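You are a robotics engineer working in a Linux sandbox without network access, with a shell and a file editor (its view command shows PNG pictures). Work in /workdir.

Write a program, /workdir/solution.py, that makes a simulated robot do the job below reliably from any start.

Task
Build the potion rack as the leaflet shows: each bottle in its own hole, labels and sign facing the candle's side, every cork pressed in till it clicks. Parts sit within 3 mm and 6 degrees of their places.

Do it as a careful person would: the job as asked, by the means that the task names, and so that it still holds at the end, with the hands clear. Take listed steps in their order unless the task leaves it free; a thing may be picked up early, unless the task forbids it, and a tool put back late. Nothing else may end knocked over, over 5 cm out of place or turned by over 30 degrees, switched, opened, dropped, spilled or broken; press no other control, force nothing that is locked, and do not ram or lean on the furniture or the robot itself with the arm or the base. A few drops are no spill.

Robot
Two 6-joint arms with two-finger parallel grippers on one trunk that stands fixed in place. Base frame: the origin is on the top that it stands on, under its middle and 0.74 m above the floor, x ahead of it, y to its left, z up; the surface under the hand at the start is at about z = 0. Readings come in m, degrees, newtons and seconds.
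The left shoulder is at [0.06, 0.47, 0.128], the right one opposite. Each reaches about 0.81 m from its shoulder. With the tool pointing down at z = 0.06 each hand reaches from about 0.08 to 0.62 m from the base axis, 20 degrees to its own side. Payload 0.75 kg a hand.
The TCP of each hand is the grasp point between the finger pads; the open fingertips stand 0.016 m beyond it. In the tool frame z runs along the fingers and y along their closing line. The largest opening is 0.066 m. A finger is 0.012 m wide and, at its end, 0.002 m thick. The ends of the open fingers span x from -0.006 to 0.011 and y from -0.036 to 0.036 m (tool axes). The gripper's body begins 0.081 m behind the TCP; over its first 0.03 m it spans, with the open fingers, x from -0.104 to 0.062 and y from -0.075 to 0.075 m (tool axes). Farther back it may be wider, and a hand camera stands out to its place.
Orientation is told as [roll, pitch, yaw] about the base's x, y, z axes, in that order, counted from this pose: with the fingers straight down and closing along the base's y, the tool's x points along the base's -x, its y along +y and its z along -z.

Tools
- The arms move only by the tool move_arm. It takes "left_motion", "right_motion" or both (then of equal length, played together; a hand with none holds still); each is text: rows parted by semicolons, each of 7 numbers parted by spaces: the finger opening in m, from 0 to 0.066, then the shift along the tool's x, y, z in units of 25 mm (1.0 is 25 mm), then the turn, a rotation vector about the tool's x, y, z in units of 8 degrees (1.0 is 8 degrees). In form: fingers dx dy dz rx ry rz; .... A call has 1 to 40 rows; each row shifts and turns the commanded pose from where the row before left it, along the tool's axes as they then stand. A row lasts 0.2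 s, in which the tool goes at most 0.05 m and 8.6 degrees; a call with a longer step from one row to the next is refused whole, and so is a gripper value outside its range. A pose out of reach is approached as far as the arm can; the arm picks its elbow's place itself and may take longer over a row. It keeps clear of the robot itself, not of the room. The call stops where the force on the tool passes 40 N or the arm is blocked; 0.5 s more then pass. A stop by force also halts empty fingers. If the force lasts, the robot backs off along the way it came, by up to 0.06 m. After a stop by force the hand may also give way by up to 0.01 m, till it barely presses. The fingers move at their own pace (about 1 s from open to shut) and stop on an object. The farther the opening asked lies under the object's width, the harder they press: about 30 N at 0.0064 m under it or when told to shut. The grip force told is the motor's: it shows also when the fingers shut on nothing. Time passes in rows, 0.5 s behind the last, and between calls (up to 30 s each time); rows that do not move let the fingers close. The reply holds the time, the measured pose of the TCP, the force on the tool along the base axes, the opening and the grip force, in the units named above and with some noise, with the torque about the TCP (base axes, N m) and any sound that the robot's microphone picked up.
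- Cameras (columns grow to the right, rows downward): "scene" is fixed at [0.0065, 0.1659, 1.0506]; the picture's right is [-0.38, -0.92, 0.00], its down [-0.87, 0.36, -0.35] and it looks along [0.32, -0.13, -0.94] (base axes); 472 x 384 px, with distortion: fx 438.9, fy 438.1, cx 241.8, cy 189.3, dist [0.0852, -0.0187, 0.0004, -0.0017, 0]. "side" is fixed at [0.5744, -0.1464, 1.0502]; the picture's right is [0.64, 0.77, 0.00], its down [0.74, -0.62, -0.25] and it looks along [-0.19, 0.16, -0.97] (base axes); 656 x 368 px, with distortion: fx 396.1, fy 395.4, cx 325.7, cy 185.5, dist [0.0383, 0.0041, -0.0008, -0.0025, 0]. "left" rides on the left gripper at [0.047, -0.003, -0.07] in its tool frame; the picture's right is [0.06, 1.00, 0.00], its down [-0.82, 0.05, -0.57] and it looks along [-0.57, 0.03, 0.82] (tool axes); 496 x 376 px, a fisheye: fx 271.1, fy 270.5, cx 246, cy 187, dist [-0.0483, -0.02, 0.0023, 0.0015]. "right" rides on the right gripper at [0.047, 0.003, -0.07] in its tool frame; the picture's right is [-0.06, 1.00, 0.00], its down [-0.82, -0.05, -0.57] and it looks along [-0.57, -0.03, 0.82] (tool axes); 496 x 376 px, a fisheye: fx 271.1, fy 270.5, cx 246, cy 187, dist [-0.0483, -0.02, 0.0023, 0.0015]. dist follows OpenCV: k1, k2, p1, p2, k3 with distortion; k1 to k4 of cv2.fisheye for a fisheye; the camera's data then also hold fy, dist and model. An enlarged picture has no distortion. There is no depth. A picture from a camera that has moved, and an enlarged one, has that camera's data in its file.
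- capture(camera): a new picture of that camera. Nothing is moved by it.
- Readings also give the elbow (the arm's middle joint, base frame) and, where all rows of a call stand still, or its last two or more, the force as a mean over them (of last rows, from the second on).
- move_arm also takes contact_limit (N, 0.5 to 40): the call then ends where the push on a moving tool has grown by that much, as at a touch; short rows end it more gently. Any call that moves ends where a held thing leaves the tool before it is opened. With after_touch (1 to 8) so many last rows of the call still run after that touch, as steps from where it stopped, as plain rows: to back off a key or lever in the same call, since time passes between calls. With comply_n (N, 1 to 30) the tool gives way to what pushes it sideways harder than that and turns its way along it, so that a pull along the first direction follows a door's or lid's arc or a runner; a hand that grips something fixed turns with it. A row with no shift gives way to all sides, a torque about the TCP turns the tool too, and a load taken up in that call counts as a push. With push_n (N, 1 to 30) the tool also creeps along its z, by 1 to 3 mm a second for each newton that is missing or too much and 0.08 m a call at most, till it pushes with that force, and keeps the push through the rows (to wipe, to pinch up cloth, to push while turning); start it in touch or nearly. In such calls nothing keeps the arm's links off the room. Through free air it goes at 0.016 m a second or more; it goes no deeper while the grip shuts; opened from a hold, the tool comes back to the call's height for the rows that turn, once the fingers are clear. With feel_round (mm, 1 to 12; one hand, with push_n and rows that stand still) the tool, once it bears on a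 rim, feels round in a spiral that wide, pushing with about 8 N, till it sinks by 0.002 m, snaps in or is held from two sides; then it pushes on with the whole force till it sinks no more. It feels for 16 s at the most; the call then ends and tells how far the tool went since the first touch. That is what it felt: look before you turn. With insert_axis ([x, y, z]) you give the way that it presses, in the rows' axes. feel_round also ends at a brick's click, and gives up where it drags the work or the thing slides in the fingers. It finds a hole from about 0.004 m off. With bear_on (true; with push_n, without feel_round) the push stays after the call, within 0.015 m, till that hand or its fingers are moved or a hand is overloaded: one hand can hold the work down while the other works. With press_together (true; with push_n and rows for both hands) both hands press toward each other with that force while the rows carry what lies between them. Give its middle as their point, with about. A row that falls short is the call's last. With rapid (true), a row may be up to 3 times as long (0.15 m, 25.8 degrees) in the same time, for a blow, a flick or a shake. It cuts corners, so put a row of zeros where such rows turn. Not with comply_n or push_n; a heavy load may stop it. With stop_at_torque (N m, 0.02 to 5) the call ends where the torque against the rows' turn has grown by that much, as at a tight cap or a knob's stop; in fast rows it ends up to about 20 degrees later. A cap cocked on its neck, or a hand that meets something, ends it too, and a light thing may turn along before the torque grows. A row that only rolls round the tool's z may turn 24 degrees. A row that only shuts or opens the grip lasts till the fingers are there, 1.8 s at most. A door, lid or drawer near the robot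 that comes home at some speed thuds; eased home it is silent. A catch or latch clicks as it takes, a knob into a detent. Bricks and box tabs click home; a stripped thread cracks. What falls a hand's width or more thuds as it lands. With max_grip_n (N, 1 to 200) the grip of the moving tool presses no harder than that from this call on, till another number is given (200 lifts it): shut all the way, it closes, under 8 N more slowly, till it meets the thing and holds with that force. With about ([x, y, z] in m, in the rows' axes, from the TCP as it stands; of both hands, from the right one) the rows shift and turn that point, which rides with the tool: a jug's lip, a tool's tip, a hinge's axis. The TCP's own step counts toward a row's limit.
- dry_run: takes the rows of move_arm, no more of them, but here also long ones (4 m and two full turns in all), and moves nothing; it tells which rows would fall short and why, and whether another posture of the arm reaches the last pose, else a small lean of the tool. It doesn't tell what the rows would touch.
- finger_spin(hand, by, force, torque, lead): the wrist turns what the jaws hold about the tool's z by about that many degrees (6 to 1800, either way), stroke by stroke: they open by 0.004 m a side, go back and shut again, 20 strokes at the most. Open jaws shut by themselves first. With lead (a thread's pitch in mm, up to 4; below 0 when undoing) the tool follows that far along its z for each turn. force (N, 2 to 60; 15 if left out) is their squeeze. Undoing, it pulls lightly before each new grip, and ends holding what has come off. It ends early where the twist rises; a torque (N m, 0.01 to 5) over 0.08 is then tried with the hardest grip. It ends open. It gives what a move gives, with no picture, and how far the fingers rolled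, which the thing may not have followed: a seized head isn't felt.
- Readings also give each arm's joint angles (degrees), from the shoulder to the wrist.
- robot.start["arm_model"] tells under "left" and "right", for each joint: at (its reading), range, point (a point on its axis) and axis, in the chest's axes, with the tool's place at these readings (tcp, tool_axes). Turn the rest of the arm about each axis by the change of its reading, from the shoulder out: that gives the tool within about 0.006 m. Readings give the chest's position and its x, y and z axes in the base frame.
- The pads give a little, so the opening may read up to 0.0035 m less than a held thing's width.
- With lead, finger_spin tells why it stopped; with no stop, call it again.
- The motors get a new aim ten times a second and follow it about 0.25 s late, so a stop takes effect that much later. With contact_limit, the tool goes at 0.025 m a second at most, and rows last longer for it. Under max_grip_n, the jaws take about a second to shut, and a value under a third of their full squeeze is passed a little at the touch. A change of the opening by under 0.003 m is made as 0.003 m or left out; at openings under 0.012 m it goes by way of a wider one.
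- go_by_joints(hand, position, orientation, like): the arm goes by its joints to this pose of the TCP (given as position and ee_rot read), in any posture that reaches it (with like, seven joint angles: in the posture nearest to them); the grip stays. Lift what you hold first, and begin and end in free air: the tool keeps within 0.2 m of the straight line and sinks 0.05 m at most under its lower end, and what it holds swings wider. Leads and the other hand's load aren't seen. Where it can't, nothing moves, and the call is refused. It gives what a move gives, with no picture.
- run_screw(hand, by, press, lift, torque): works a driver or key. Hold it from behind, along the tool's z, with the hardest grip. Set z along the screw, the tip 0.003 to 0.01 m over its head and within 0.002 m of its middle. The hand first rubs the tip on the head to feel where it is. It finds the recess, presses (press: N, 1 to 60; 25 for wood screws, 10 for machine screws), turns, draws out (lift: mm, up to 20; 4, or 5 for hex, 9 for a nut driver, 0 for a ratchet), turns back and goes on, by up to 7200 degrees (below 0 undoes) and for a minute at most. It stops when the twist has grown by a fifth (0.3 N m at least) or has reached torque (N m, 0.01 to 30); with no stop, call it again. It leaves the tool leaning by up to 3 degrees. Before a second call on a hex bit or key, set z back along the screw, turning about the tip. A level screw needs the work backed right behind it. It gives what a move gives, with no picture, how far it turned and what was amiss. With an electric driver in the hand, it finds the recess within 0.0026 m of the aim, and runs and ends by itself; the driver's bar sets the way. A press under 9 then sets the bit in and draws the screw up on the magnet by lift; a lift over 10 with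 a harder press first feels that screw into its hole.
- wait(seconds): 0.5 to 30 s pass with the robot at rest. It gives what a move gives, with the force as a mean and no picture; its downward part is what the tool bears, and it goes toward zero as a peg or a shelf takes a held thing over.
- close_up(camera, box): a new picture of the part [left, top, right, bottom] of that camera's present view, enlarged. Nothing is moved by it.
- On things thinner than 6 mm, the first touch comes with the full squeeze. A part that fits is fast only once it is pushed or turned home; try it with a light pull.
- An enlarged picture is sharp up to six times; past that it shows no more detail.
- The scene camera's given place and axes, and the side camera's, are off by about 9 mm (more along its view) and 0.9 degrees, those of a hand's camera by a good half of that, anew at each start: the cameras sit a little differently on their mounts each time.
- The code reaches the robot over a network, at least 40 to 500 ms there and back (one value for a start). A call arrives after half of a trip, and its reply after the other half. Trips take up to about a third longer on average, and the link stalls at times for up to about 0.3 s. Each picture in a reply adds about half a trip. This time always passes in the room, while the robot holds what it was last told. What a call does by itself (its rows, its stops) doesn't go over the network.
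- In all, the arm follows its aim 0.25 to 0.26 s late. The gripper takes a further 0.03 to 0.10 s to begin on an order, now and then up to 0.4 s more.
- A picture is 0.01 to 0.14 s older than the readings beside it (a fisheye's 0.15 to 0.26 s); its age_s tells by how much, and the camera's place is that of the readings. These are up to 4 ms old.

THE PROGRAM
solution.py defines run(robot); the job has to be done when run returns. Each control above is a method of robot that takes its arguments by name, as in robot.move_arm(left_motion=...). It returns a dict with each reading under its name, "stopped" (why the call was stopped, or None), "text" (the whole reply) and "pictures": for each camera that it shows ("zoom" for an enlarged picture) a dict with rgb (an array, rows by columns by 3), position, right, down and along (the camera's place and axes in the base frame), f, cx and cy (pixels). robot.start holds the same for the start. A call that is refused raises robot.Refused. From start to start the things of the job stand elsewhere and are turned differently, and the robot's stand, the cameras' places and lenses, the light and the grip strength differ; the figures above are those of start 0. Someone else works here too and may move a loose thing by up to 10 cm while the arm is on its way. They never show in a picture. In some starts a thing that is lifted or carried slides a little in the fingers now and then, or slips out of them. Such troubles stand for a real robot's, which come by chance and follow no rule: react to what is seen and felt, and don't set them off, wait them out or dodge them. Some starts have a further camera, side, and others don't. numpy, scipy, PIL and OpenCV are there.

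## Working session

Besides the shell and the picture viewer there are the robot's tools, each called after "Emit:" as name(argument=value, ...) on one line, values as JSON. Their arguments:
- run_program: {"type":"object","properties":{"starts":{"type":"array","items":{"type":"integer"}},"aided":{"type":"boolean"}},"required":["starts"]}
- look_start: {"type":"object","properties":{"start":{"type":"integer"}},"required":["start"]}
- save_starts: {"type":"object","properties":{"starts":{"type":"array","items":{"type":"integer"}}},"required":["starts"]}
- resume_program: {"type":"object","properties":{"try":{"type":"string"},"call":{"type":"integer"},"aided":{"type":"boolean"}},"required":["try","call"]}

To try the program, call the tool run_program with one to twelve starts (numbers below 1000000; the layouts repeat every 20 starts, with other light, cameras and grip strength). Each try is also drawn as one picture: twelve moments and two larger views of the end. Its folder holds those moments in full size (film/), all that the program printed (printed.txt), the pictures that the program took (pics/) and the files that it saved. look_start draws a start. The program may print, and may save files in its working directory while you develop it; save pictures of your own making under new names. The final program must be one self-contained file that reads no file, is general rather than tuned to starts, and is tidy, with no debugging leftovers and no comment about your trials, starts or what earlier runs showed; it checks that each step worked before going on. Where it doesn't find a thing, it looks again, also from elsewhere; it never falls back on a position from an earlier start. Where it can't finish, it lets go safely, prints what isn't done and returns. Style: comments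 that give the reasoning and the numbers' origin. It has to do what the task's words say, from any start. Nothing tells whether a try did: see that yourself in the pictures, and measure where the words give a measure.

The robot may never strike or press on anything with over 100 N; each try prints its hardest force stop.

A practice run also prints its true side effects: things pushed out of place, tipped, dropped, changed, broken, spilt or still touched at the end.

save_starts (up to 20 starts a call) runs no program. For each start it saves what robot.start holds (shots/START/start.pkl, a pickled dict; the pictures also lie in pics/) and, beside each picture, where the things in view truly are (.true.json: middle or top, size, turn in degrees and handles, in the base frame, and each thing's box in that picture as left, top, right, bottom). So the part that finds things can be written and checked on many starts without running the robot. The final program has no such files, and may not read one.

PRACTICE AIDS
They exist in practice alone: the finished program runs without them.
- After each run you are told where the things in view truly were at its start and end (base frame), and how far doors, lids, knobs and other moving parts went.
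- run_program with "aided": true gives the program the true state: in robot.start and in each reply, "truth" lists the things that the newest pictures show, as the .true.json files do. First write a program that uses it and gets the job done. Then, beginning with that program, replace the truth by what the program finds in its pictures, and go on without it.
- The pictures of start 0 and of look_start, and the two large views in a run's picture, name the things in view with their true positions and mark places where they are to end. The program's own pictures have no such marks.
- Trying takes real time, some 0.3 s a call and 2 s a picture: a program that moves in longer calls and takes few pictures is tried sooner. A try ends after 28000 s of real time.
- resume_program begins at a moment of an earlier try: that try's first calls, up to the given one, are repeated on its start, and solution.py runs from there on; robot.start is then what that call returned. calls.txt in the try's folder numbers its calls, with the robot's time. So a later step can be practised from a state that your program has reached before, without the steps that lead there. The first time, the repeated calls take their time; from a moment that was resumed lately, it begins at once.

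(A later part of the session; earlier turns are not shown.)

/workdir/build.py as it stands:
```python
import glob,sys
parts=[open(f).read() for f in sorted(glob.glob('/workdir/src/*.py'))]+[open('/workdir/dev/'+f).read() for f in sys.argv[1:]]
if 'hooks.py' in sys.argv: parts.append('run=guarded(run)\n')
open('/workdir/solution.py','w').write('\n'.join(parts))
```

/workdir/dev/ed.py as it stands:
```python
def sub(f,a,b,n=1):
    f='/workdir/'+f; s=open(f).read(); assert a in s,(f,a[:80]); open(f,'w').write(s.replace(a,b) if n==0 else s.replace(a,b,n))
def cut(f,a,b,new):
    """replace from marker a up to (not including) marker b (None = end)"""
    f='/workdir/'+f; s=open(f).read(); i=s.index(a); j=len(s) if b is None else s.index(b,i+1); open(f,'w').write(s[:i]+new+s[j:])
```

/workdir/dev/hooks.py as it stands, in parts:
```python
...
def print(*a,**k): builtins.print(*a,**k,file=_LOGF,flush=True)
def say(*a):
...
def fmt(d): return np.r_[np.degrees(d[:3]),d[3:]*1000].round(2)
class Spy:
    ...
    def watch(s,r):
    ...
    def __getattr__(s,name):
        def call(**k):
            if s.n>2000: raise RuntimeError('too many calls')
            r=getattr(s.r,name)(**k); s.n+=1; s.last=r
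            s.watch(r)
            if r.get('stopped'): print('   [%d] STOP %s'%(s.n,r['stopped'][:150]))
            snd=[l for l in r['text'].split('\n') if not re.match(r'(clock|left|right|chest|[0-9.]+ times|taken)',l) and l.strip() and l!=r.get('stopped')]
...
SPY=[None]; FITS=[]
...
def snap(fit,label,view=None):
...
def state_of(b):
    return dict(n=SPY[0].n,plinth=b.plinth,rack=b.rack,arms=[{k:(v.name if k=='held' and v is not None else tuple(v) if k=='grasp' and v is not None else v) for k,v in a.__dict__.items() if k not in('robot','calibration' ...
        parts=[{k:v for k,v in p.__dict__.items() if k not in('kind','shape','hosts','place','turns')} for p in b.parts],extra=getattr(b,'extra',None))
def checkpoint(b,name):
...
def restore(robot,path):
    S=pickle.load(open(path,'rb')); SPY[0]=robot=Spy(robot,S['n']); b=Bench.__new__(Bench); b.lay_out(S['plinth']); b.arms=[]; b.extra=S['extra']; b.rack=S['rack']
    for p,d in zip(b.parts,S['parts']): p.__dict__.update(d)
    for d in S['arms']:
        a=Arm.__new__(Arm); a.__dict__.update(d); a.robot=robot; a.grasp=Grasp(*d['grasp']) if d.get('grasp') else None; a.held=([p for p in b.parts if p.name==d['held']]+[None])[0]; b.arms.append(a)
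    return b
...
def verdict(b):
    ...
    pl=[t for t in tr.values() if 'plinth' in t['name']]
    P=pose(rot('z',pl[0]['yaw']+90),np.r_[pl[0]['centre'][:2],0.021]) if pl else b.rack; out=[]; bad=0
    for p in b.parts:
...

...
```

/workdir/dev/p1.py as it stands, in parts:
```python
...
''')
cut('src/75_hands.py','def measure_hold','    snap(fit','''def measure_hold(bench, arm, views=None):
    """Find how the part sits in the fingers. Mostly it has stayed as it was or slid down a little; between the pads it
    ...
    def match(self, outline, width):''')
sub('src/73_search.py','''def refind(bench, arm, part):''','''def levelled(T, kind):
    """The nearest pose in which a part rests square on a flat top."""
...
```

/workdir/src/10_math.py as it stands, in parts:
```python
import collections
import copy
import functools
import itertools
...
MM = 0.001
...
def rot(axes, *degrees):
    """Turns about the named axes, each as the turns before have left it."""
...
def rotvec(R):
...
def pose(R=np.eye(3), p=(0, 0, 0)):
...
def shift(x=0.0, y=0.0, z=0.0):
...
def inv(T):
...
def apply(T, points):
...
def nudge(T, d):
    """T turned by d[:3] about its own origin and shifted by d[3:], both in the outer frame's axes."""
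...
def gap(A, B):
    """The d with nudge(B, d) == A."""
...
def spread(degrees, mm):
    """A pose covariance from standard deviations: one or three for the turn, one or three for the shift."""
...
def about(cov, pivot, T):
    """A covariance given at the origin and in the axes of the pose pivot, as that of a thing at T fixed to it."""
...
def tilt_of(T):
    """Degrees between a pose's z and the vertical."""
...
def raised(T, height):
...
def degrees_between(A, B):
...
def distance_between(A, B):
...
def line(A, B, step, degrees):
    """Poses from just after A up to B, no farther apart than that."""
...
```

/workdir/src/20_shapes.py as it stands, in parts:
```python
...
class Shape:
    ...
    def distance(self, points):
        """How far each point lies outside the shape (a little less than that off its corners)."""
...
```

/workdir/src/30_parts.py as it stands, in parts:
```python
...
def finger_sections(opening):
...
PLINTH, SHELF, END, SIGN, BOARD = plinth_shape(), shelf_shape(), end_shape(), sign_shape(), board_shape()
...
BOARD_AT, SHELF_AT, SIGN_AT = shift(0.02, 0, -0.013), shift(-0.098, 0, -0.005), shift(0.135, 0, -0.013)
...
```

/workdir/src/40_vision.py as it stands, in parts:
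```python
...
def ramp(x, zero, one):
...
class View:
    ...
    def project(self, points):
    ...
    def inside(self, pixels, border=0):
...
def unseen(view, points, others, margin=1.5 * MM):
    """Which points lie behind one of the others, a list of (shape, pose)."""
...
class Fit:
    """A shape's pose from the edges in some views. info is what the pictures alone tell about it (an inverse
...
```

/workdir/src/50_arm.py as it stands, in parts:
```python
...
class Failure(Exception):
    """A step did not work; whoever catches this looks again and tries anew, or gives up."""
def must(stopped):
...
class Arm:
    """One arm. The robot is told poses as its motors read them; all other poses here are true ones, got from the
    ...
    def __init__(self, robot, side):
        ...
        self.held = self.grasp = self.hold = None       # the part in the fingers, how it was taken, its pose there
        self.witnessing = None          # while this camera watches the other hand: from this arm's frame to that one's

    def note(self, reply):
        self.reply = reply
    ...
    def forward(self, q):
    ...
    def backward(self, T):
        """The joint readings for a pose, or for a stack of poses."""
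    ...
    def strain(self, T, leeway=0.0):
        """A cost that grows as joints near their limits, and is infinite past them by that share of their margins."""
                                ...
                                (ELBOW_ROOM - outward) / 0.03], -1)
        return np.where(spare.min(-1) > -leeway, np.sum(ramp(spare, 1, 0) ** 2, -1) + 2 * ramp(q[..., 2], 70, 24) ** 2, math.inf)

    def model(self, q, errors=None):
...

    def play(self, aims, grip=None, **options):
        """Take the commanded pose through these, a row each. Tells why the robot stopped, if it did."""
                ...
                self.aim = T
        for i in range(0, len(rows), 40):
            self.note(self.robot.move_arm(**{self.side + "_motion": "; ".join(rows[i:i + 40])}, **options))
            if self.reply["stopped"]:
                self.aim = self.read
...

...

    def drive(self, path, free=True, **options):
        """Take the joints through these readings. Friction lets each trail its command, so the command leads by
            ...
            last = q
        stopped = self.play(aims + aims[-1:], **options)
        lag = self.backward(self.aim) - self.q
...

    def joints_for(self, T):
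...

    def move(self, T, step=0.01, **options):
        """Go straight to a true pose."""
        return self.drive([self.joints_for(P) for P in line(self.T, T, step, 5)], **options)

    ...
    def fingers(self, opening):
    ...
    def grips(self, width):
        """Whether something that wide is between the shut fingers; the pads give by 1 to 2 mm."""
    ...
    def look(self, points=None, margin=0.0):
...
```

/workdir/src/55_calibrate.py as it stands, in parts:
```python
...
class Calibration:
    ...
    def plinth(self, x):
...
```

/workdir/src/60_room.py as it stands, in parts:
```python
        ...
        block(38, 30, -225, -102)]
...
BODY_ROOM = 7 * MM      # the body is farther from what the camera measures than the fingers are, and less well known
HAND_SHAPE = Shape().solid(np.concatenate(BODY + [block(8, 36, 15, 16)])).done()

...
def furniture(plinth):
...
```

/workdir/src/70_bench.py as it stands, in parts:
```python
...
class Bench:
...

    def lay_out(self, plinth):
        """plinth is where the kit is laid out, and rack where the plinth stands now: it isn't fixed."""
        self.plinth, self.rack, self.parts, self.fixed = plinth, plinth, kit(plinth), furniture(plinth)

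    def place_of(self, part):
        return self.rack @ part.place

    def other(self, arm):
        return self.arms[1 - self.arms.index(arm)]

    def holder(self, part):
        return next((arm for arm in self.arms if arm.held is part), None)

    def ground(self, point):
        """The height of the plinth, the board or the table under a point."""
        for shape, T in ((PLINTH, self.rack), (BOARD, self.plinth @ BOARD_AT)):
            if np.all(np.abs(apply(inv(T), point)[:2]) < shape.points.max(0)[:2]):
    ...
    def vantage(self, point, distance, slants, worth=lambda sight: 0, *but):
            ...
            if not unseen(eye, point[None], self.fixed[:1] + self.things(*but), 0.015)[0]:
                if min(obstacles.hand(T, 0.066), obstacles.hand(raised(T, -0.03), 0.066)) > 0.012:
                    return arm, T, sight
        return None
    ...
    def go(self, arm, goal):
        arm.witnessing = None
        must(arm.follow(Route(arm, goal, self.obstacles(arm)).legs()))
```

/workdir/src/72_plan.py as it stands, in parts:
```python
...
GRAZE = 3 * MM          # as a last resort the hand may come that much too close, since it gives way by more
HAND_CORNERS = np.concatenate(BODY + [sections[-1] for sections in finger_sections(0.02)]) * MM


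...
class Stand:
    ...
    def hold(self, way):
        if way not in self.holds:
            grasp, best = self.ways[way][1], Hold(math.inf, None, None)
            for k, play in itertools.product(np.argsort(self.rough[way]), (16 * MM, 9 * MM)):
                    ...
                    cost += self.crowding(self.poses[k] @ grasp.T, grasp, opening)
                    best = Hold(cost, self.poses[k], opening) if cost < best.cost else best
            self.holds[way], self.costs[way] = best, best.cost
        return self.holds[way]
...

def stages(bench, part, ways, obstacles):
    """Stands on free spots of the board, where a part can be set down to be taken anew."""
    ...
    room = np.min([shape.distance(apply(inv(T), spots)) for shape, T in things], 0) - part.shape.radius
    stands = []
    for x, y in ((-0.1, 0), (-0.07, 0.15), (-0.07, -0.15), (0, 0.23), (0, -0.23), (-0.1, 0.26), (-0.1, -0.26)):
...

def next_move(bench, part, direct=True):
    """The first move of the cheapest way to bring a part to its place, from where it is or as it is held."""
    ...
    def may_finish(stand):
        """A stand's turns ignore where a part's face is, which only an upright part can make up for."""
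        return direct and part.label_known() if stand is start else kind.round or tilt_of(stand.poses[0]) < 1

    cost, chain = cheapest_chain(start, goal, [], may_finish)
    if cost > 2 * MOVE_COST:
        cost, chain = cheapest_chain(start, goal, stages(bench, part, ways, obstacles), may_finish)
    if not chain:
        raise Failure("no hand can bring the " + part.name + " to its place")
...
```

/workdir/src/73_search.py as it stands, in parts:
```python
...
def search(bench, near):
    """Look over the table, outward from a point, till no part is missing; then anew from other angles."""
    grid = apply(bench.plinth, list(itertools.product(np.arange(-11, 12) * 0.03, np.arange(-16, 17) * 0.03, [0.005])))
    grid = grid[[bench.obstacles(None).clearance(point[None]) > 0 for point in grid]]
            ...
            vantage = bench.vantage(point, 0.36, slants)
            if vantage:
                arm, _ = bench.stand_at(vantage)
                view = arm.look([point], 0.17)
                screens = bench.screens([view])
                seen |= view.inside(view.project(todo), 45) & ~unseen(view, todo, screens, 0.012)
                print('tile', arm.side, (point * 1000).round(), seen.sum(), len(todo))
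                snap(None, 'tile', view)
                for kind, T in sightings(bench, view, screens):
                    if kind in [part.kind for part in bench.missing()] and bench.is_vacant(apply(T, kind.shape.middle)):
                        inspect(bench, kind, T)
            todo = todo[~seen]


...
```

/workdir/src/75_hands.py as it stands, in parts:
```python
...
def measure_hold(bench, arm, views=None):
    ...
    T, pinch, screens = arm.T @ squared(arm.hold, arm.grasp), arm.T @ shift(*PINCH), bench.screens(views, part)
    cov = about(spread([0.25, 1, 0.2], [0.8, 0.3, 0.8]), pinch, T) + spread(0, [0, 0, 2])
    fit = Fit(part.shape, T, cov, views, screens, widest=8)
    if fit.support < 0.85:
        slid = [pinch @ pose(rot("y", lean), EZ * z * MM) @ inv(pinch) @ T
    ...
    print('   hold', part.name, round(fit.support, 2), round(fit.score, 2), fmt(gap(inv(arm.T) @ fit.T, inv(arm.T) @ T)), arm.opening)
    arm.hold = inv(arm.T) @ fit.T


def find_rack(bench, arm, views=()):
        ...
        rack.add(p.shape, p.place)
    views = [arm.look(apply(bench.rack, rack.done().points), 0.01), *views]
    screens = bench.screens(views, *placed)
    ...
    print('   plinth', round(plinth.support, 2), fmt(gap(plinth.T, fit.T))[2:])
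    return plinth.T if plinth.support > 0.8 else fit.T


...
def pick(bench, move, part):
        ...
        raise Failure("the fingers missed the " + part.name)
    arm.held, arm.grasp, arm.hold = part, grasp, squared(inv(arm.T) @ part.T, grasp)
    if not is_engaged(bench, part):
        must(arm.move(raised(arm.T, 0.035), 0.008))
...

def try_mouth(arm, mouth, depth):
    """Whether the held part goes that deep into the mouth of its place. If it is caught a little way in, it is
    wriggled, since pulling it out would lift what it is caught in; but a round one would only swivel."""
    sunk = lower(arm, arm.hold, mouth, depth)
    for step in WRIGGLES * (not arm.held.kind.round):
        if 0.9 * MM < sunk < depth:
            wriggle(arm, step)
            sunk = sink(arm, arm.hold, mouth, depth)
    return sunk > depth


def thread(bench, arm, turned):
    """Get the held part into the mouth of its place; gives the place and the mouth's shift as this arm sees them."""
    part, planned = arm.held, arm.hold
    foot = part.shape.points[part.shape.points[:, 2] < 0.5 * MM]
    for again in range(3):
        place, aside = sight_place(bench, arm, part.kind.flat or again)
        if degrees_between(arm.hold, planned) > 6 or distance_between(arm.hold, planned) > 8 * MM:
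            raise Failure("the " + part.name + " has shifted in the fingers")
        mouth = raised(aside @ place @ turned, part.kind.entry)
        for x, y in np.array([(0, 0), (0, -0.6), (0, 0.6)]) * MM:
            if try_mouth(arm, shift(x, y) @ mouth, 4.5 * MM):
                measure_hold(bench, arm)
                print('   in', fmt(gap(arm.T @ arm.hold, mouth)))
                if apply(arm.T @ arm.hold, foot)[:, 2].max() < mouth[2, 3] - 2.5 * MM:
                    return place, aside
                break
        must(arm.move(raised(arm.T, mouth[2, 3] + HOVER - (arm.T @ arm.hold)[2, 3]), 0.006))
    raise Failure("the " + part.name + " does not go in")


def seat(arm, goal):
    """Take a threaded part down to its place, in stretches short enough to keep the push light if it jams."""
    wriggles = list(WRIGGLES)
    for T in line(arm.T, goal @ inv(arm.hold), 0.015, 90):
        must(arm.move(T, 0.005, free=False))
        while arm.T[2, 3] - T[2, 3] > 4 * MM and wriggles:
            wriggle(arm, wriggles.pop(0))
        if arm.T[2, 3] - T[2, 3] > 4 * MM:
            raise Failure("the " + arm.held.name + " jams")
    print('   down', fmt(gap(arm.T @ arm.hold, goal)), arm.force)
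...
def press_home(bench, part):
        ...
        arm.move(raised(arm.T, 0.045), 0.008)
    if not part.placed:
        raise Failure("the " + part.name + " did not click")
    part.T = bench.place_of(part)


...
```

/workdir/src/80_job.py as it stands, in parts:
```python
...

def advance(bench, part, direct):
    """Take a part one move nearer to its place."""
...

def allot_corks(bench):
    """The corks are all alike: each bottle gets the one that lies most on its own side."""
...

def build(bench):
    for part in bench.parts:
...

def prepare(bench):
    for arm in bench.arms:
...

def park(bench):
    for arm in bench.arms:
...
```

View /workdir/pics/m.png

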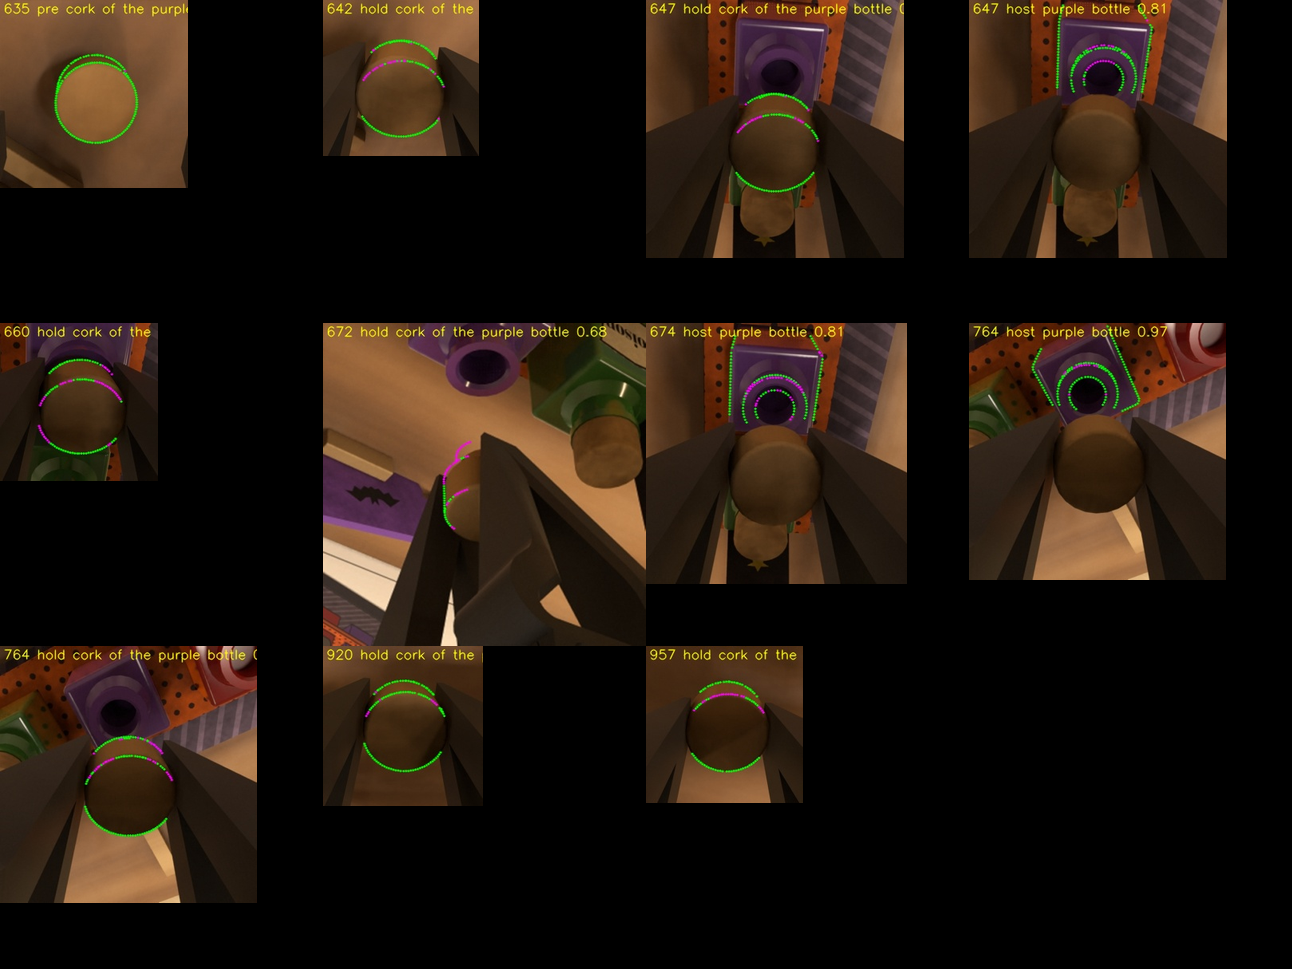

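```bash
cd /workdir && cp -r src src_056 && cat > dev/p2.py <<'E'
from ed import *
sub('src/10_math.py','import collections\n','import collections\nimport contextlib\n')
# --- arm: shunned poses, reach check
sub('src/50_arm.py','''        self.witnessing = None          # while this camera watches the other hand: from this arm's frame to that one's
''','''        self.witnessing = None          # while this camera watches the other hand: from this arm's frame to that one's
        self.shunned = []               # poses at which a step has failed
''')
sub('src/50_arm.py','''        return np.where(spare.min(-1) > -leeway, np.sum(ramp(spare, 1, 0) ** 2, -1) + 2 * ramp(q[..., 2], 70, 24) ** 2, math.inf)
''','''        cost = np.sum(ramp(spare, 1, 0) ** 2, -1) + 2 * ramp(q[..., 2], 70, 24) ** 2
        for other in self.shunned:
            near = ramp(np.linalg.norm(T[..., :3, 3] - other[:3, 3], axis=-1), 0.03, 0.01)
            cost = cost + 2 * near * ramp(np.linalg.norm(T[..., :3, :3] - other[:3, :3], axis=(-2, -1)), 0.7, 0.2)
        return np.where(spare.min(-1) > -leeway, cost, math.inf)

    @contextlib.contextmanager
    def trying(self, T):
        """If a step at this pose fails, other poses are preferred from then on."""
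        try:
            yield
        except Failure:
            self.shunned.append(T)
            raise
''')
cut('src/50_arm.py','    def play(','        for i in range(0, len(rows), 40)','''    def rows(self, aims):
        """The robot's text for taking the commanded pose through these poses, a row each."""
        steps = [inv(A) @ B for A, B in zip([self.aim] + aims, aims)]
        rows = [(self.grip, *step[:3, 3] / 0.025, *np.degrees(rotvec(step[:3, :3])) / 8) for step in steps]
        return {self.side + "_motion": "; ".join(" ".join(f"{x:.5f}" for x in row) for row in rows)}

    def reaches(self, T):
        """Whether the robot will go to a true pose. It stays up to 3 cm off its own body, so near that it is asked."""
        if STANDS[0].distance(apply(T, HAND_CORNERS)).min() > 0.04:
            return True
        joints = np.linspace(self.backward(self.aim), self.joints_for(T @ shift(z=3 * MM)), 12)
        return "no clear posture" not in self.robot.dry_run(**self.rows([self.forward(q) for q in joints]))["text"]

    def play(self, aims, grip=None):
        """Take the commanded pose through these, in rows of allowed length. Tells why the robot stopped, if it did."""
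        self.grip = float(np.clip(self.grip if grip is None else grip, 0, 0.066))
        aims = [T for A, B in zip([self.aim] + aims, aims) for T in line(A, B, 0.045, 8)]
''')
sub('src/50_arm.py','''        for i in range(0, len(rows), 40):
            self.note(self.robot.move_arm(**{self.side + "_motion": "; ".join(rows[i:i + 40])}, **options))
''','''        for i in range(0, len(aims), 40):
            self.note(self.robot.move_arm(**self.rows(aims[i:i + 40])))
            self.aim = aims[i:i + 40][-1]
''')
sub('src/50_arm.py','def drive(self, path, free=True, **options):','def drive(self, path, free=True):')
sub('src/50_arm.py','self.play(aims + aims[-1:], **options)','self.play(aims + aims[-1:])')
sub('src/50_arm.py','def move(self, T, step=0.01, **options):','def move(self, T, step=0.01, free=True):')
sub('src/50_arm.py','line(self.T, T, step, 5)], **options)','line(self.T, T, step, 5)], free)')
sub('src/72_plan.py','HAND_CORNERS = np.concatenate(BODY + [sections[-1] for sections in finger_sections(0.02)]) * MM\n','')
sub('src/60_room.py','HAND_SHAPE = ','HAND_CORNERS = np.concatenate(BODY + [sections[-1] for sections in finger_sections(0.02)]) * MM\nHAND_SHAPE = ')
sub('src/72_plan.py','grasp, best = self.ways[way][1], Hold(math.inf, None, None)','(arm, grasp), best = self.ways[way], Hold(math.inf, None, None)')
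sub('src/72_plan.py','''                    best = Hold(cost, self.poses[k], opening) if cost < best.cost else best
''','''                    if cost < best.cost and arm.reaches(self.poses[k] @ grasp.T):
                        best = Hold(cost, self.poses[k], opening)
''')
# --- one pose for the kit
for f in ('70_bench','72_plan','73_search','75_hands','80_job'):
    s=open('/workdir/src/%s.py'%f).read(); s=s.replace('bench.rack','bench.plinth').replace('self.rack @','self.plinth @').replace('(PLINTH, self.rack)','(PLINTH, self.plinth)'); open('/workdir/src/%s.py'%f,'w').write(s)
cut('src/70_bench.py','    def lay_out','    def place_of','''    def lay_out(self, plinth):
        self.plinth, self.parts, self.fixed = plinth, kit(plinth), furniture(plinth)

    def follow(self, seen):
        """The board isn't fixed: if the plinth is seen well off where it was, all that is on the board has slid along."""
        off = gap(seen, self.plinth) * (0, 0, 1, 1, 1, 0)
        if np.linalg.norm(off[3:]) > 3 * MM or abs(off[2]) > math.radians(1.5):
            print('   FOLLOW', fmt(off))
            slide = nudge(self.plinth, off) @ inv(self.plinth)
            for part in self.parts:
                if part.T is not None and not self.holder(part) and self.ground(part.middle) > 0:
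                    part.T = slide @ part.T
            self.plinth, self.fixed = slide @ self.plinth, furniture(slide @ self.plinth)

''')
sub('src/75_hands.py','''    return plinth.T if plinth.support > 0.8 else fit.T
''','''    if plinth.support <= 0.8:
        return fit.T
    bench.follow(plinth.T)
    return plinth.T
''')
sub('src/70_bench.py','''                if min(obstacles.hand(T, 0.066), obstacles.hand(raised(T, -0.03), 0.066)) > 0.012:
''','''                if min(obstacles.hand(T, 0.066), obstacles.hand(raised(T, -0.03), 0.066)) > 0.012 and arm.reaches(T):
''')
sub('src/70_bench.py','''        must(arm.follow(Route(arm, goal, self.obstacles(arm)).legs()))
''','''        with arm.trying(goal):
            must(arm.follow(Route(arm, goal, self.obstacles(arm)).legs()))
''')
# --- shelf roll
cut('src/75_hands.py','    cov = about(spread([0.25, 1, 0.2]','    if fit.support < 0.85','''    rolls = (0, -3, 3, -6, 6) if part.kind is SHELF_KIND else (0,)      # the pads touch only its 4 mm edges
    cov = about(spread([0.25 + max(rolls) / 5, 1, 0.2], [0.8, 0.3, 0.8]), pinch, T) + spread(0, [0, 0, 2])
    fit = max((Fit(part.shape, pinch @ pose(rot("x", roll)) @ inv(pinch) @ T, cov, views, screens, widest=8)
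               for roll in rolls), key=lambda fit: fit.score)
''')
sub('src/75_hands.py','''    arm.hold = inv(arm.T) @ fit.T
''','''    arm.hold = inv(arm.T) @ fit.T
    return fit.score
''')
cut('src/75_hands.py','def try_mouth','def seat','''def try_mouth(arm, mouth, depth):
    """Whether the held part goes that deep into the mouth of its place. If it is caught a little way in, it is
    wriggled, since pulling it out would lift what it is caught in; but not one that would only turn in the fingers."""
    sunk = lower(arm, arm.hold, mouth, depth)
    for step in WRIGGLES * (not arm.held.kind.round and arm.held.kind is not SHELF_KIND):
        if 0.9 * MM < sunk < depth:
            wriggle(arm, step)
            sunk = sink(arm, arm.hold, mouth, depth)
    return sunk > depth


def hover(arm, mouth):
    must(arm.move(raised(arm.T, mouth[2, 3] + HOVER - (arm.T @ arm.hold)[2, 3]), 0.006))


def thread(bench, arm, turned):
    """Get the held part into the mouth of its place; gives the place and the mouth's shift as this arm sees them.
    The arm strays by about as much as the parts have play, so it may take some light tries."""
    part, planned = arm.held, arm.hold
    foot = part.shape.points[part.shape.points[:, 2] < 0.5 * MM]
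    for again in range(2 if part.kind.round else 4):
        place, aside = sight_place(bench, arm, part.kind.flat or again and part.kind is not SHELF_KIND)
        if degrees_between(squared(arm.hold, arm.grasp), squared(planned, arm.grasp)) > 6 or distance_between(arm.hold, planned) > 8 * MM:
            raise Failure("the " + part.name + " has shifted in the fingers")
        mouth = raised(aside @ place @ turned, part.kind.entry)
        for y in np.array([0, -0.6, 0.6]) * MM:
            if try_mouth(arm, shift(y=y) @ mouth, 4.5 * MM):
                clear = measure_hold(bench, arm) > 0.6
                print('   in', fmt(gap(arm.T @ arm.hold, mouth)))
                if clear and apply(arm.T @ arm.hold, foot)[:, 2].max() < mouth[2, 3] - 2.5 * MM:
                    return place, aside
                break
        hover(arm, mouth)
        if degrees_between(arm.hold, squared(arm.hold, arm.grasp)) > 2:
            # Caught at one end, the shelf has rolled in the fingers. Set down beside its slots, it rolls back.
            print('   LEVEL')
            arm.hold = squared(arm.hold, arm.grasp)
            lower(arm, arm.hold, shift(y=3.5 * MM) @ mouth, 4.5 * MM)
            hover(arm, mouth)
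    arm.regrip = True
    raise Failure("the " + part.name + " does not go in")


''')
sub('src/50_arm.py','''        self.shunned = [] ''','''        self.regrip = False             # whether the part is to be set down and taken anew
        self.shunned = [] ''')
sub('src/75_hands.py','''    arm.held, arm.grasp, arm.hold = part, grasp, squared(inv(arm.T) @ part.T, grasp)
''','''    arm.held, arm.grasp, arm.hold, arm.regrip = part, grasp, squared(inv(arm.T) @ part.T, grasp), False
''')
sub('src/75_hands.py','''    if not part.placed:
        raise Failure("the " + part.name + " did not click")
''','''    if not part.placed:
        arm.shunned.append(T)
        raise Failure("the " + part.name + " did not click")
''')
sub('src/72_plan.py','def next_move(bench, part, direct=True):','def next_move(bench, part):')
sub('src/72_plan.py','''        return direct and part.label_known() if stand is start else kind.round or tilt_of(stand.poses[0]) < 1

    cost, chain = cheapest_chain(start, goal, [], may_finish)
    if cost > 2 * MOVE_COST:
        cost, chain = cheapest_chain(start, goal, stages(bench, part, ways, obstacles), may_finish)
''','''        return part.label_known() if stand is start else kind.round or tilt_of(stand.poses[0]) < 1

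    cost, chain = cheapest_chain(start, goal, [], may_finish)
    regrip = holder and holder.regrip
    if cost > 2 * MOVE_COST or regrip:
        between = stages(bench, part, ways, obstacles)
        chain = cheapest_chain(start, goal, between, lambda stand: may_finish(stand) and not (regrip and stand is start))[1] or chain
''')
cut('src/80_job.py','def advance','def allot_corks','''def advance(bench, part):
    """Take a part one move nearer to its place."""
    if not bench.holder(part):
        if is_plugged(bench, part):
            return press_home(bench, part)
        if part.colour:
            read_label(bench, part)
        move = next_move(bench, part)
        with move.arm.trying(move.start.T @ move.grasp.T):
            pick(bench, move, part)
    move = next_move(bench, part)
    with move.arm.trying(move.end.T @ move.grasp.T):
        (set_in if move.final else put_down)(bench, move)


def recover(bench):
    """Bring the record of what is where in line with what the fingers hold."""
    for arm in bench.arms:
        arm.note(arm.robot.wait(seconds=0.5))
        if arm.held:
            arm.held.T = arm.T @ arm.hold
            if not arm.grips(arm.grasp.width):
                arm.held.lose()
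                arm.held = None


''')
cut('src/80_job.py','def build','def prepare','''def fit_part(bench, part):
    for _ in range(14):
        if part.T is None:
            search(bench, bench.plinth[:3, 3] if part.last_seen is None else part.last_seen)
        if part.T is None:
            raise Failure("the " + part.name + " is not to be found")
        try:
            advance(bench, part)
        except Failure as failure:
            say('  FAIL', part.name, SPY[0].n, str(failure)[:100])
            recover(bench)
        if part.placed:
            return
    raise Failure("the " + part.name + " could not be set in its place")


def build(bench):
    for part in bench.parts:
        if not part.placed:
            fit_part(bench, part)
            checkpoint(bench, part.name.replace(' ', '_'))


''')
cut('src/80_job.py','def park','def run','''def lay_aside(bench, arm):
    """Set what is held down on the freest spot of the board, as it hangs in the fingers."""
    part, T = arm.held, arm.T @ arm.hold
    spots, room = free_spots(bench, part)
    points = apply(T, part.shape.points)
    foot = np.r_[points[:, :2].mean(0), points[:, 2].min()]
    poses = [shift(*spot - foot) @ T for spot in spots]
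    T = poses[np.argmin(arm.strain(poses @ inv(arm.hold)) - 200 * room)]
    bench.travel(arm, raised(T, HOVER) @ inv(arm.hold))
    lower(arm, arm.hold, T, 4 * MM)
    let_go(arm, 0.066, standoff(part, arm.grasp))


def park(bench):
    """Leave the hands empty and clear of the work."""
    for arm in sorted(bench.arms, key=lambda arm: not arm.held):
        try:
            if arm.held:
                lay_aside(bench, arm)
            bench.go(arm, arm.home)
        except Failure as failure:
            say("The", arm.side, "hand is not parked:", failure)
            arm.move(raised(arm.T, 0.1))


''')
cut('src/72_plan.py','def stages','    stands = []','''def free_spots(bench, part):
    """Spots on the board, and how much room is left round a part that is set down on each."""
    spots = apply(bench.plinth @ BOARD_AT, [(x, y, 0) for x in np.arange(-0.12, 0.1, 0.015) for y in np.arange(-0.27, 0.28, 0.015)])
    things = [(PLINTH, bench.plinth), bench.fixed[1]] + bench.things(part)
    return spots, np.min([shape.distance(apply(inv(T), spots)) for shape, T in things], 0) - part.shape.radius


def stages(bench, part, ways, obstacles):
    """Stands on free spots of the board, where a part can be set down to be taken anew."""
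    spots, room = free_spots(bench, part)
''')
sub('src/73_search.py','''            if vantage:
                arm, _ = bench.stand_at(vantage)
                view = arm.look([point], 0.17)
                screens = bench.screens([view])
                seen |= view.inside(view.project(todo), 45) & ~unseen(view, todo, screens, 0.012)
                print('tile', arm.side, (point * 1000).round(), seen.sum(), len(todo))
                snap(None, 'tile', view)
                for kind, T in sightings(bench, view, screens):
                    if kind in [part.kind for part in bench.missing()] and bench.is_vacant(apply(T, kind.shape.middle)):
                        inspect(bench, kind, T)
''','''            if vantage:
                with contextlib.suppress(Failure):      # what can't be seen from here is left to the next round
                    arm, _ = bench.stand_at(vantage)
                    view = arm.look([point], 0.17)
                    screens = bench.screens([view])
                    seen |= view.inside(view.project(todo), 45) & ~unseen(view, todo, screens, 0.012)
                    print('tile', arm.side, (point * 1000).round(), seen.sum(), len(todo))
                    snap(None, 'tile', view)
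                    for kind, T in sightings(bench, view, screens):
                        if kind in [part.kind for part in bench.missing()] and bench.is_vacant(apply(T, kind.shape.middle)):
                            inspect(bench, kind, T)
''')
sub('dev/hooks.py',',rack=b.rack,',',')
sub('dev/hooks.py',"b.extra=S['extra']; b.rack=S['rack']","b.extra=S['extra']")
sub('dev/hooks.py',"a=Arm.__new__(Arm); a.__dict__","a=Arm.__new__(Arm); a.shunned=[]; a.regrip=False; a.__dict__")
sub('dev/hooks.py',"else b.rack;","else b.plinth;")
sub('dev/hooks.py',"            s.watch(r)\n","            if name=='dry_run': print('   [%d] dry'%s.n,r['text'][:30],'no clear' in r['text']); return r\n            s.watch(r)\n")
sub('dev/hooks.py',"s.n+=1; s.last=r\n","s.n+=1; s.last=s.last if name=='dry_run' else r\n")
sub('dev/lib.py',"; b.rack=S['rack']","")
sub('dev/lib.py',"a=Arm.__new__(Arm); a.__dict__.update(d)","a=Arm.__new__(Arm); a.shunned=[]; a.regrip=False; a.reaches=lambda T:True; a.__dict__.update(d)")
E
cd dev && python3 p2.py && cd .. && grep -n "rack" src/7[0-3]*.py src/80*.py | head; cat > dev/e18.py <<'E'
CK={}
def run(robot):
    s=int(os.getcwd().split('start')[-1]); b=restore(robot,'/workdir/runs/%s_start%d/ck_%s.pkl'%(CK[s][0],s,CK[s][1]))
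    for p in b.parts:
        if not p.placed:
            fit_part(b,p); checkpoint(b,p.name.replace(' ', '_'))
            if p.name==CK[s][2]: break
    park(b); verdict(b)
CK={14:('056','left_end','shelf'),15:('056','left_end','shelf'),19:('056','left_end','shelf'),12:('056','red_bottle','blue bottle')}
E
python3 build.py hooks.py e18.py && python3 -c "import solution" ; rm -f log.txt servo.txt
```

```text
(no output)
```

Emit:
resume_program(try="056_start15", call=260, aided=true)

```text
start 15: the program ran to its end; ended at 660 s after 161 calls; force stops 0; side effects: none; picture: runs/063_start15/film.png
truly, at the start (base frame, m): rack end middle [0.46, 0.275, 0.069], turned -90.0 degrees; rack end middle [0.46, -0.305, 0.069], turned -90.0 degrees; holed shelf middle [0.237, -0.015, 0.018], turned -90.0 degrees; potion bottle middle [0.315, 0.364, 0.015], turned -121.0 degrees; potion bottle middle [0.512, -0.384, 0.033], turned -69.0 degrees; potion bottle middle [0.133, 0.084, 0.033], turned -101.0 degrees; potion bottle middle [0.106, -0.095, 0.033], turned -147.0 degrees; potions sign middle [0.47, -0.015, 0.027], turned -90.0 degrees; resin candle middle [0.423, -0.104, 0.038], turned 68.0 degrees; cork stopper middle [0.23, 0.168, 0.018], turned 65.0 degrees; cork stopper middle [0.377, -0.337, 0.018], turned -44.0 degrees; cork stopper middle [0.303, 0.137, 0.018], turned 6.0 degrees; cork stopper middle [0.214, -0.231, 0.018], turned 150.0 degrees; potion rack plinth middle [0.335, -0.015, 0.015], turned -90.0 degrees; potion project board middle [0.355, -0.015, 0.008], turned -90.0 degrees; potion leaflet middle [0.616, -0.015, 0.133], turned -90.0 degrees
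truly, at the end (base frame, m): rack end middle [0.348, 0.082, 0.074], turned -91.0 degrees; rack end middle [0.347, -0.112, 0.074], turned -90.0 degrees; holed shelf middle [0.348, -0.015, 0.041], turned -90.0 degrees; potion bottle middle [0.315, 0.364, 0.015], turned -121.0 degrees; potion bottle middle [0.512, -0.384, 0.033], turned -69.0 degrees; potion bottle middle [0.133, 0.084, 0.033], turned -101.0 degrees; potion bottle middle [0.106, -0.095, 0.033], turned -147.0 degrees; potions sign middle [0.47, -0.015, 0.027], turned -90.0 degrees; resin candle middle [0.423, -0.104, 0.038], turned 68.0 degrees; cork stopper middle [0.23, 0.168, 0.018], turned 65.0 degrees; cork stopper middle [0.377, -0.337, 0.018], turned -44.0 degrees; cork stopper middle [0.303, 0.137, 0.018], turned 6.0 degrees; cork stopper middle [0.214, -0.231, 0.018], turned 150.0 degrees; purple t-shirt middle [0.333, 0.48, 0.032], its own corners (two of the hem, then the upper outer ends) [[0.254, 0.475, 0.001], [0.326, 0.483, 0.001], [0.382, 0.381, 0.001], [0.278, 0.556, 0.001]], the middle of its top edge [0.417, 0.457, 0.005], 20% lying open; cotton napkin middle [0.354, -0.488, 0.023], its own corners [[0.36, -0.498, 0.001], [0.314, -0.585, 0.001], [0.379, -0.514, 0.001], [0.401, -0.366, 0.001]], 21% lying open; potion rack plinth middle [0.335, -0.015, 0.015], turned -90.0 degrees
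VERDICT BAD 421 5
```

```bash
cd /workdir && grep -vE "plinth|  rack" runs/063_start15/log.txt | cut -c1-200
```

```text
plan shelf 5.83 [('right', [180.0, 0.0], 0.3, 2.6, [343.0, -12.0, 39.0], 0)]
   pre shelf 0.54 0.53 366 [ 0.02 -0.18  0.02 -0.53 -0.01 -0.3 ]
   at grasp [ 0.07 -0.01 -0.04 -0.16 -0.15 -1.42] 8 [ 0.19 -0.11  0.26 -0.34 -0.06 -1.14]
   hold shelf 0.95 0.86 [-0.27  0.05  0.21  0.01  0.05  0.04] 0.0136
plan shelf 5.41 [('right', [-180.0, 0.0], 0.0, 2.4, [343.0, -12.0, 39.0], 0)]
   hold shelf 0.93 0.87 [-0.4   0.02  0.16  0.27  0.27 -0.01] 0.0136
   host right end 0.85 [0.11 0.21 0.  ]
   host left end 0.91 [ 0.26 -0.61 -0.01]
      lined 3      sink [0.3 0.2 4.3] [-0.1 -0.2  4.2] [-0.   0.1  4.2] [0.  0.  1.5] [0.2 0.4 0. ] [ 0.   1.2 -0.3] [-2.4 -5.6  4.5]
      lined 4      sink [ 0.  -0.3  3.5] [ 0.2 -0.1  0.5] [-0.2  0.3 -0.9] [ 0.2  0.6 -3. ] [0.9 1.4 3.8]
      lined 17      sink [-0.4 -0.1  2.3] [-0.7 -0.1  1.9] [-1.6 -1.7 -0.5] [-1.4 -1.4 -0.6] [-4.6 -7.9  1.3]
   hold shelf 0.93 0.87 [-0.08  0.05  0.05 -0.38  0.11 -0.58] 0.0136
   host right end 0.86 [-0.05  0.16 -0.01]
   host left end 0.94 [ 0.22 -0.52 -0.01]
      lined 4      sink [-0.3  0.1  2.5] [0.4 0.6 2. ] [ 0.6  0.9 -0. ] [-1.3 -2.8  1.5]
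      lined 18      sink [ 0.3 -0.1  1.3] [-0.7  0.6  2.6] [-0.8  1.1  2.6] [-0.9  1.   1.6] [-0.9  0.8 -0.5] [-0.8  1.4 -2.8] [-0.9  1.1 -6.1] [-5.1 -9.5 -0.9]
   hold shelf 0.92 0.84 [ 3.53  0.04  0.15  0.14  0.03 -0.6 ] 0.0136
   in [ 3.23  0.15 -0.05 -0.79  0.9  -5.65]
   LEVEL
      lined 4      sink [0.1 0.2 3.6] [0.1 0.2 2.1] [0.2 0.5 1.6] [1.1 2.  4.1]
   hold shelf 0.95 0.89 [ 0.53 -0.1   0.21 -0.14  0.07 -0.26] 0.0136
   host right end 0.83 [ 0.08  0.34 -0.  ]
   host left end 0.95 [ 0.17 -0.51 -0.01]
      lined 8      sink [-0.  -0.   0.8] [-0.  -0.3 -2.7] [ 0.2 -1.  -2. ] [ 0.2 -0.7 -2.3] [ 0.6 -0.8 -6.1] [ -6.5 -10.2  -2.9]
   hold shelf 0.92 0.83 [0.54 0.11 0.22 0.06 0.02 0.03] 0.0136
   in [-0.21 -0.17 -0.16  1.15 -0.34 -6.04]
   down [-0.23 -0.03 -0.23  0.58 -0.29 -0.29] [ 2.4  3.4 11.8]
   down 0 [-0.23 -0.03 -0.23  0.58 -0.29 -0.29] [ 2.4  3.4 11.8]
   CHECK shelf 0.91 0.85 [ 0.14 -0.3   0.02] [ 0.6  0.4 -0.8]
CHECKPOINT shelf call 416
   [417] TRUTH holed shelf [348.0, -15.0, 41.0] -90.0 0
VERDICT BAD 421 5
rig 0.5/0/0 lef 1.1/0/1 she 1.0/0/0 gre 217.1/0/11 pur 228.1/0/11 red 247.2/0/11 blu 242.2/0/57 cor 117.5/0/0 cor 153.5/0/0 cor 193.7/0/0 cor 210.4/0/0 sig 161.7/0/0 can 120.1/0/0
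```

```bash
cd /workdir/dev && python3 - <<'E'
from ed import *
sub('src/75_hands.py','''def try_mouth(arm, mouth, depth):
    """Whether the held part goes that deep into the mouth of its place. If it is caught a little way in, it is
    wriggled, since pulling it out would lift what it is caught in; but not one that would only turn in the fingers."""
    sunk = lower(arm, arm.hold, mouth, depth)
''','''def try_mouth(arm, mouth):
    """How deep the held part goes into the mouth of its place. If it is caught a little way in, it is wriggled,
    since pulling it out would lift what it is caught in; but not one that would only turn in the fingers."""
    depth = 4.5 * MM
    sunk = lower(arm, arm.hold, mouth, depth)
''')
sub('src/75_hands.py','    return sunk > depth\n','    return sunk\n')
sub('src/75_hands.py','if try_mouth(arm, shift(y=y) @ mouth, 4.5 * MM):','if try_mouth(arm, shift(y=y) @ mouth) > 2.8 * MM:')
E
cd .. && python3 build.py hooks.py
```

```text
(no output)
```

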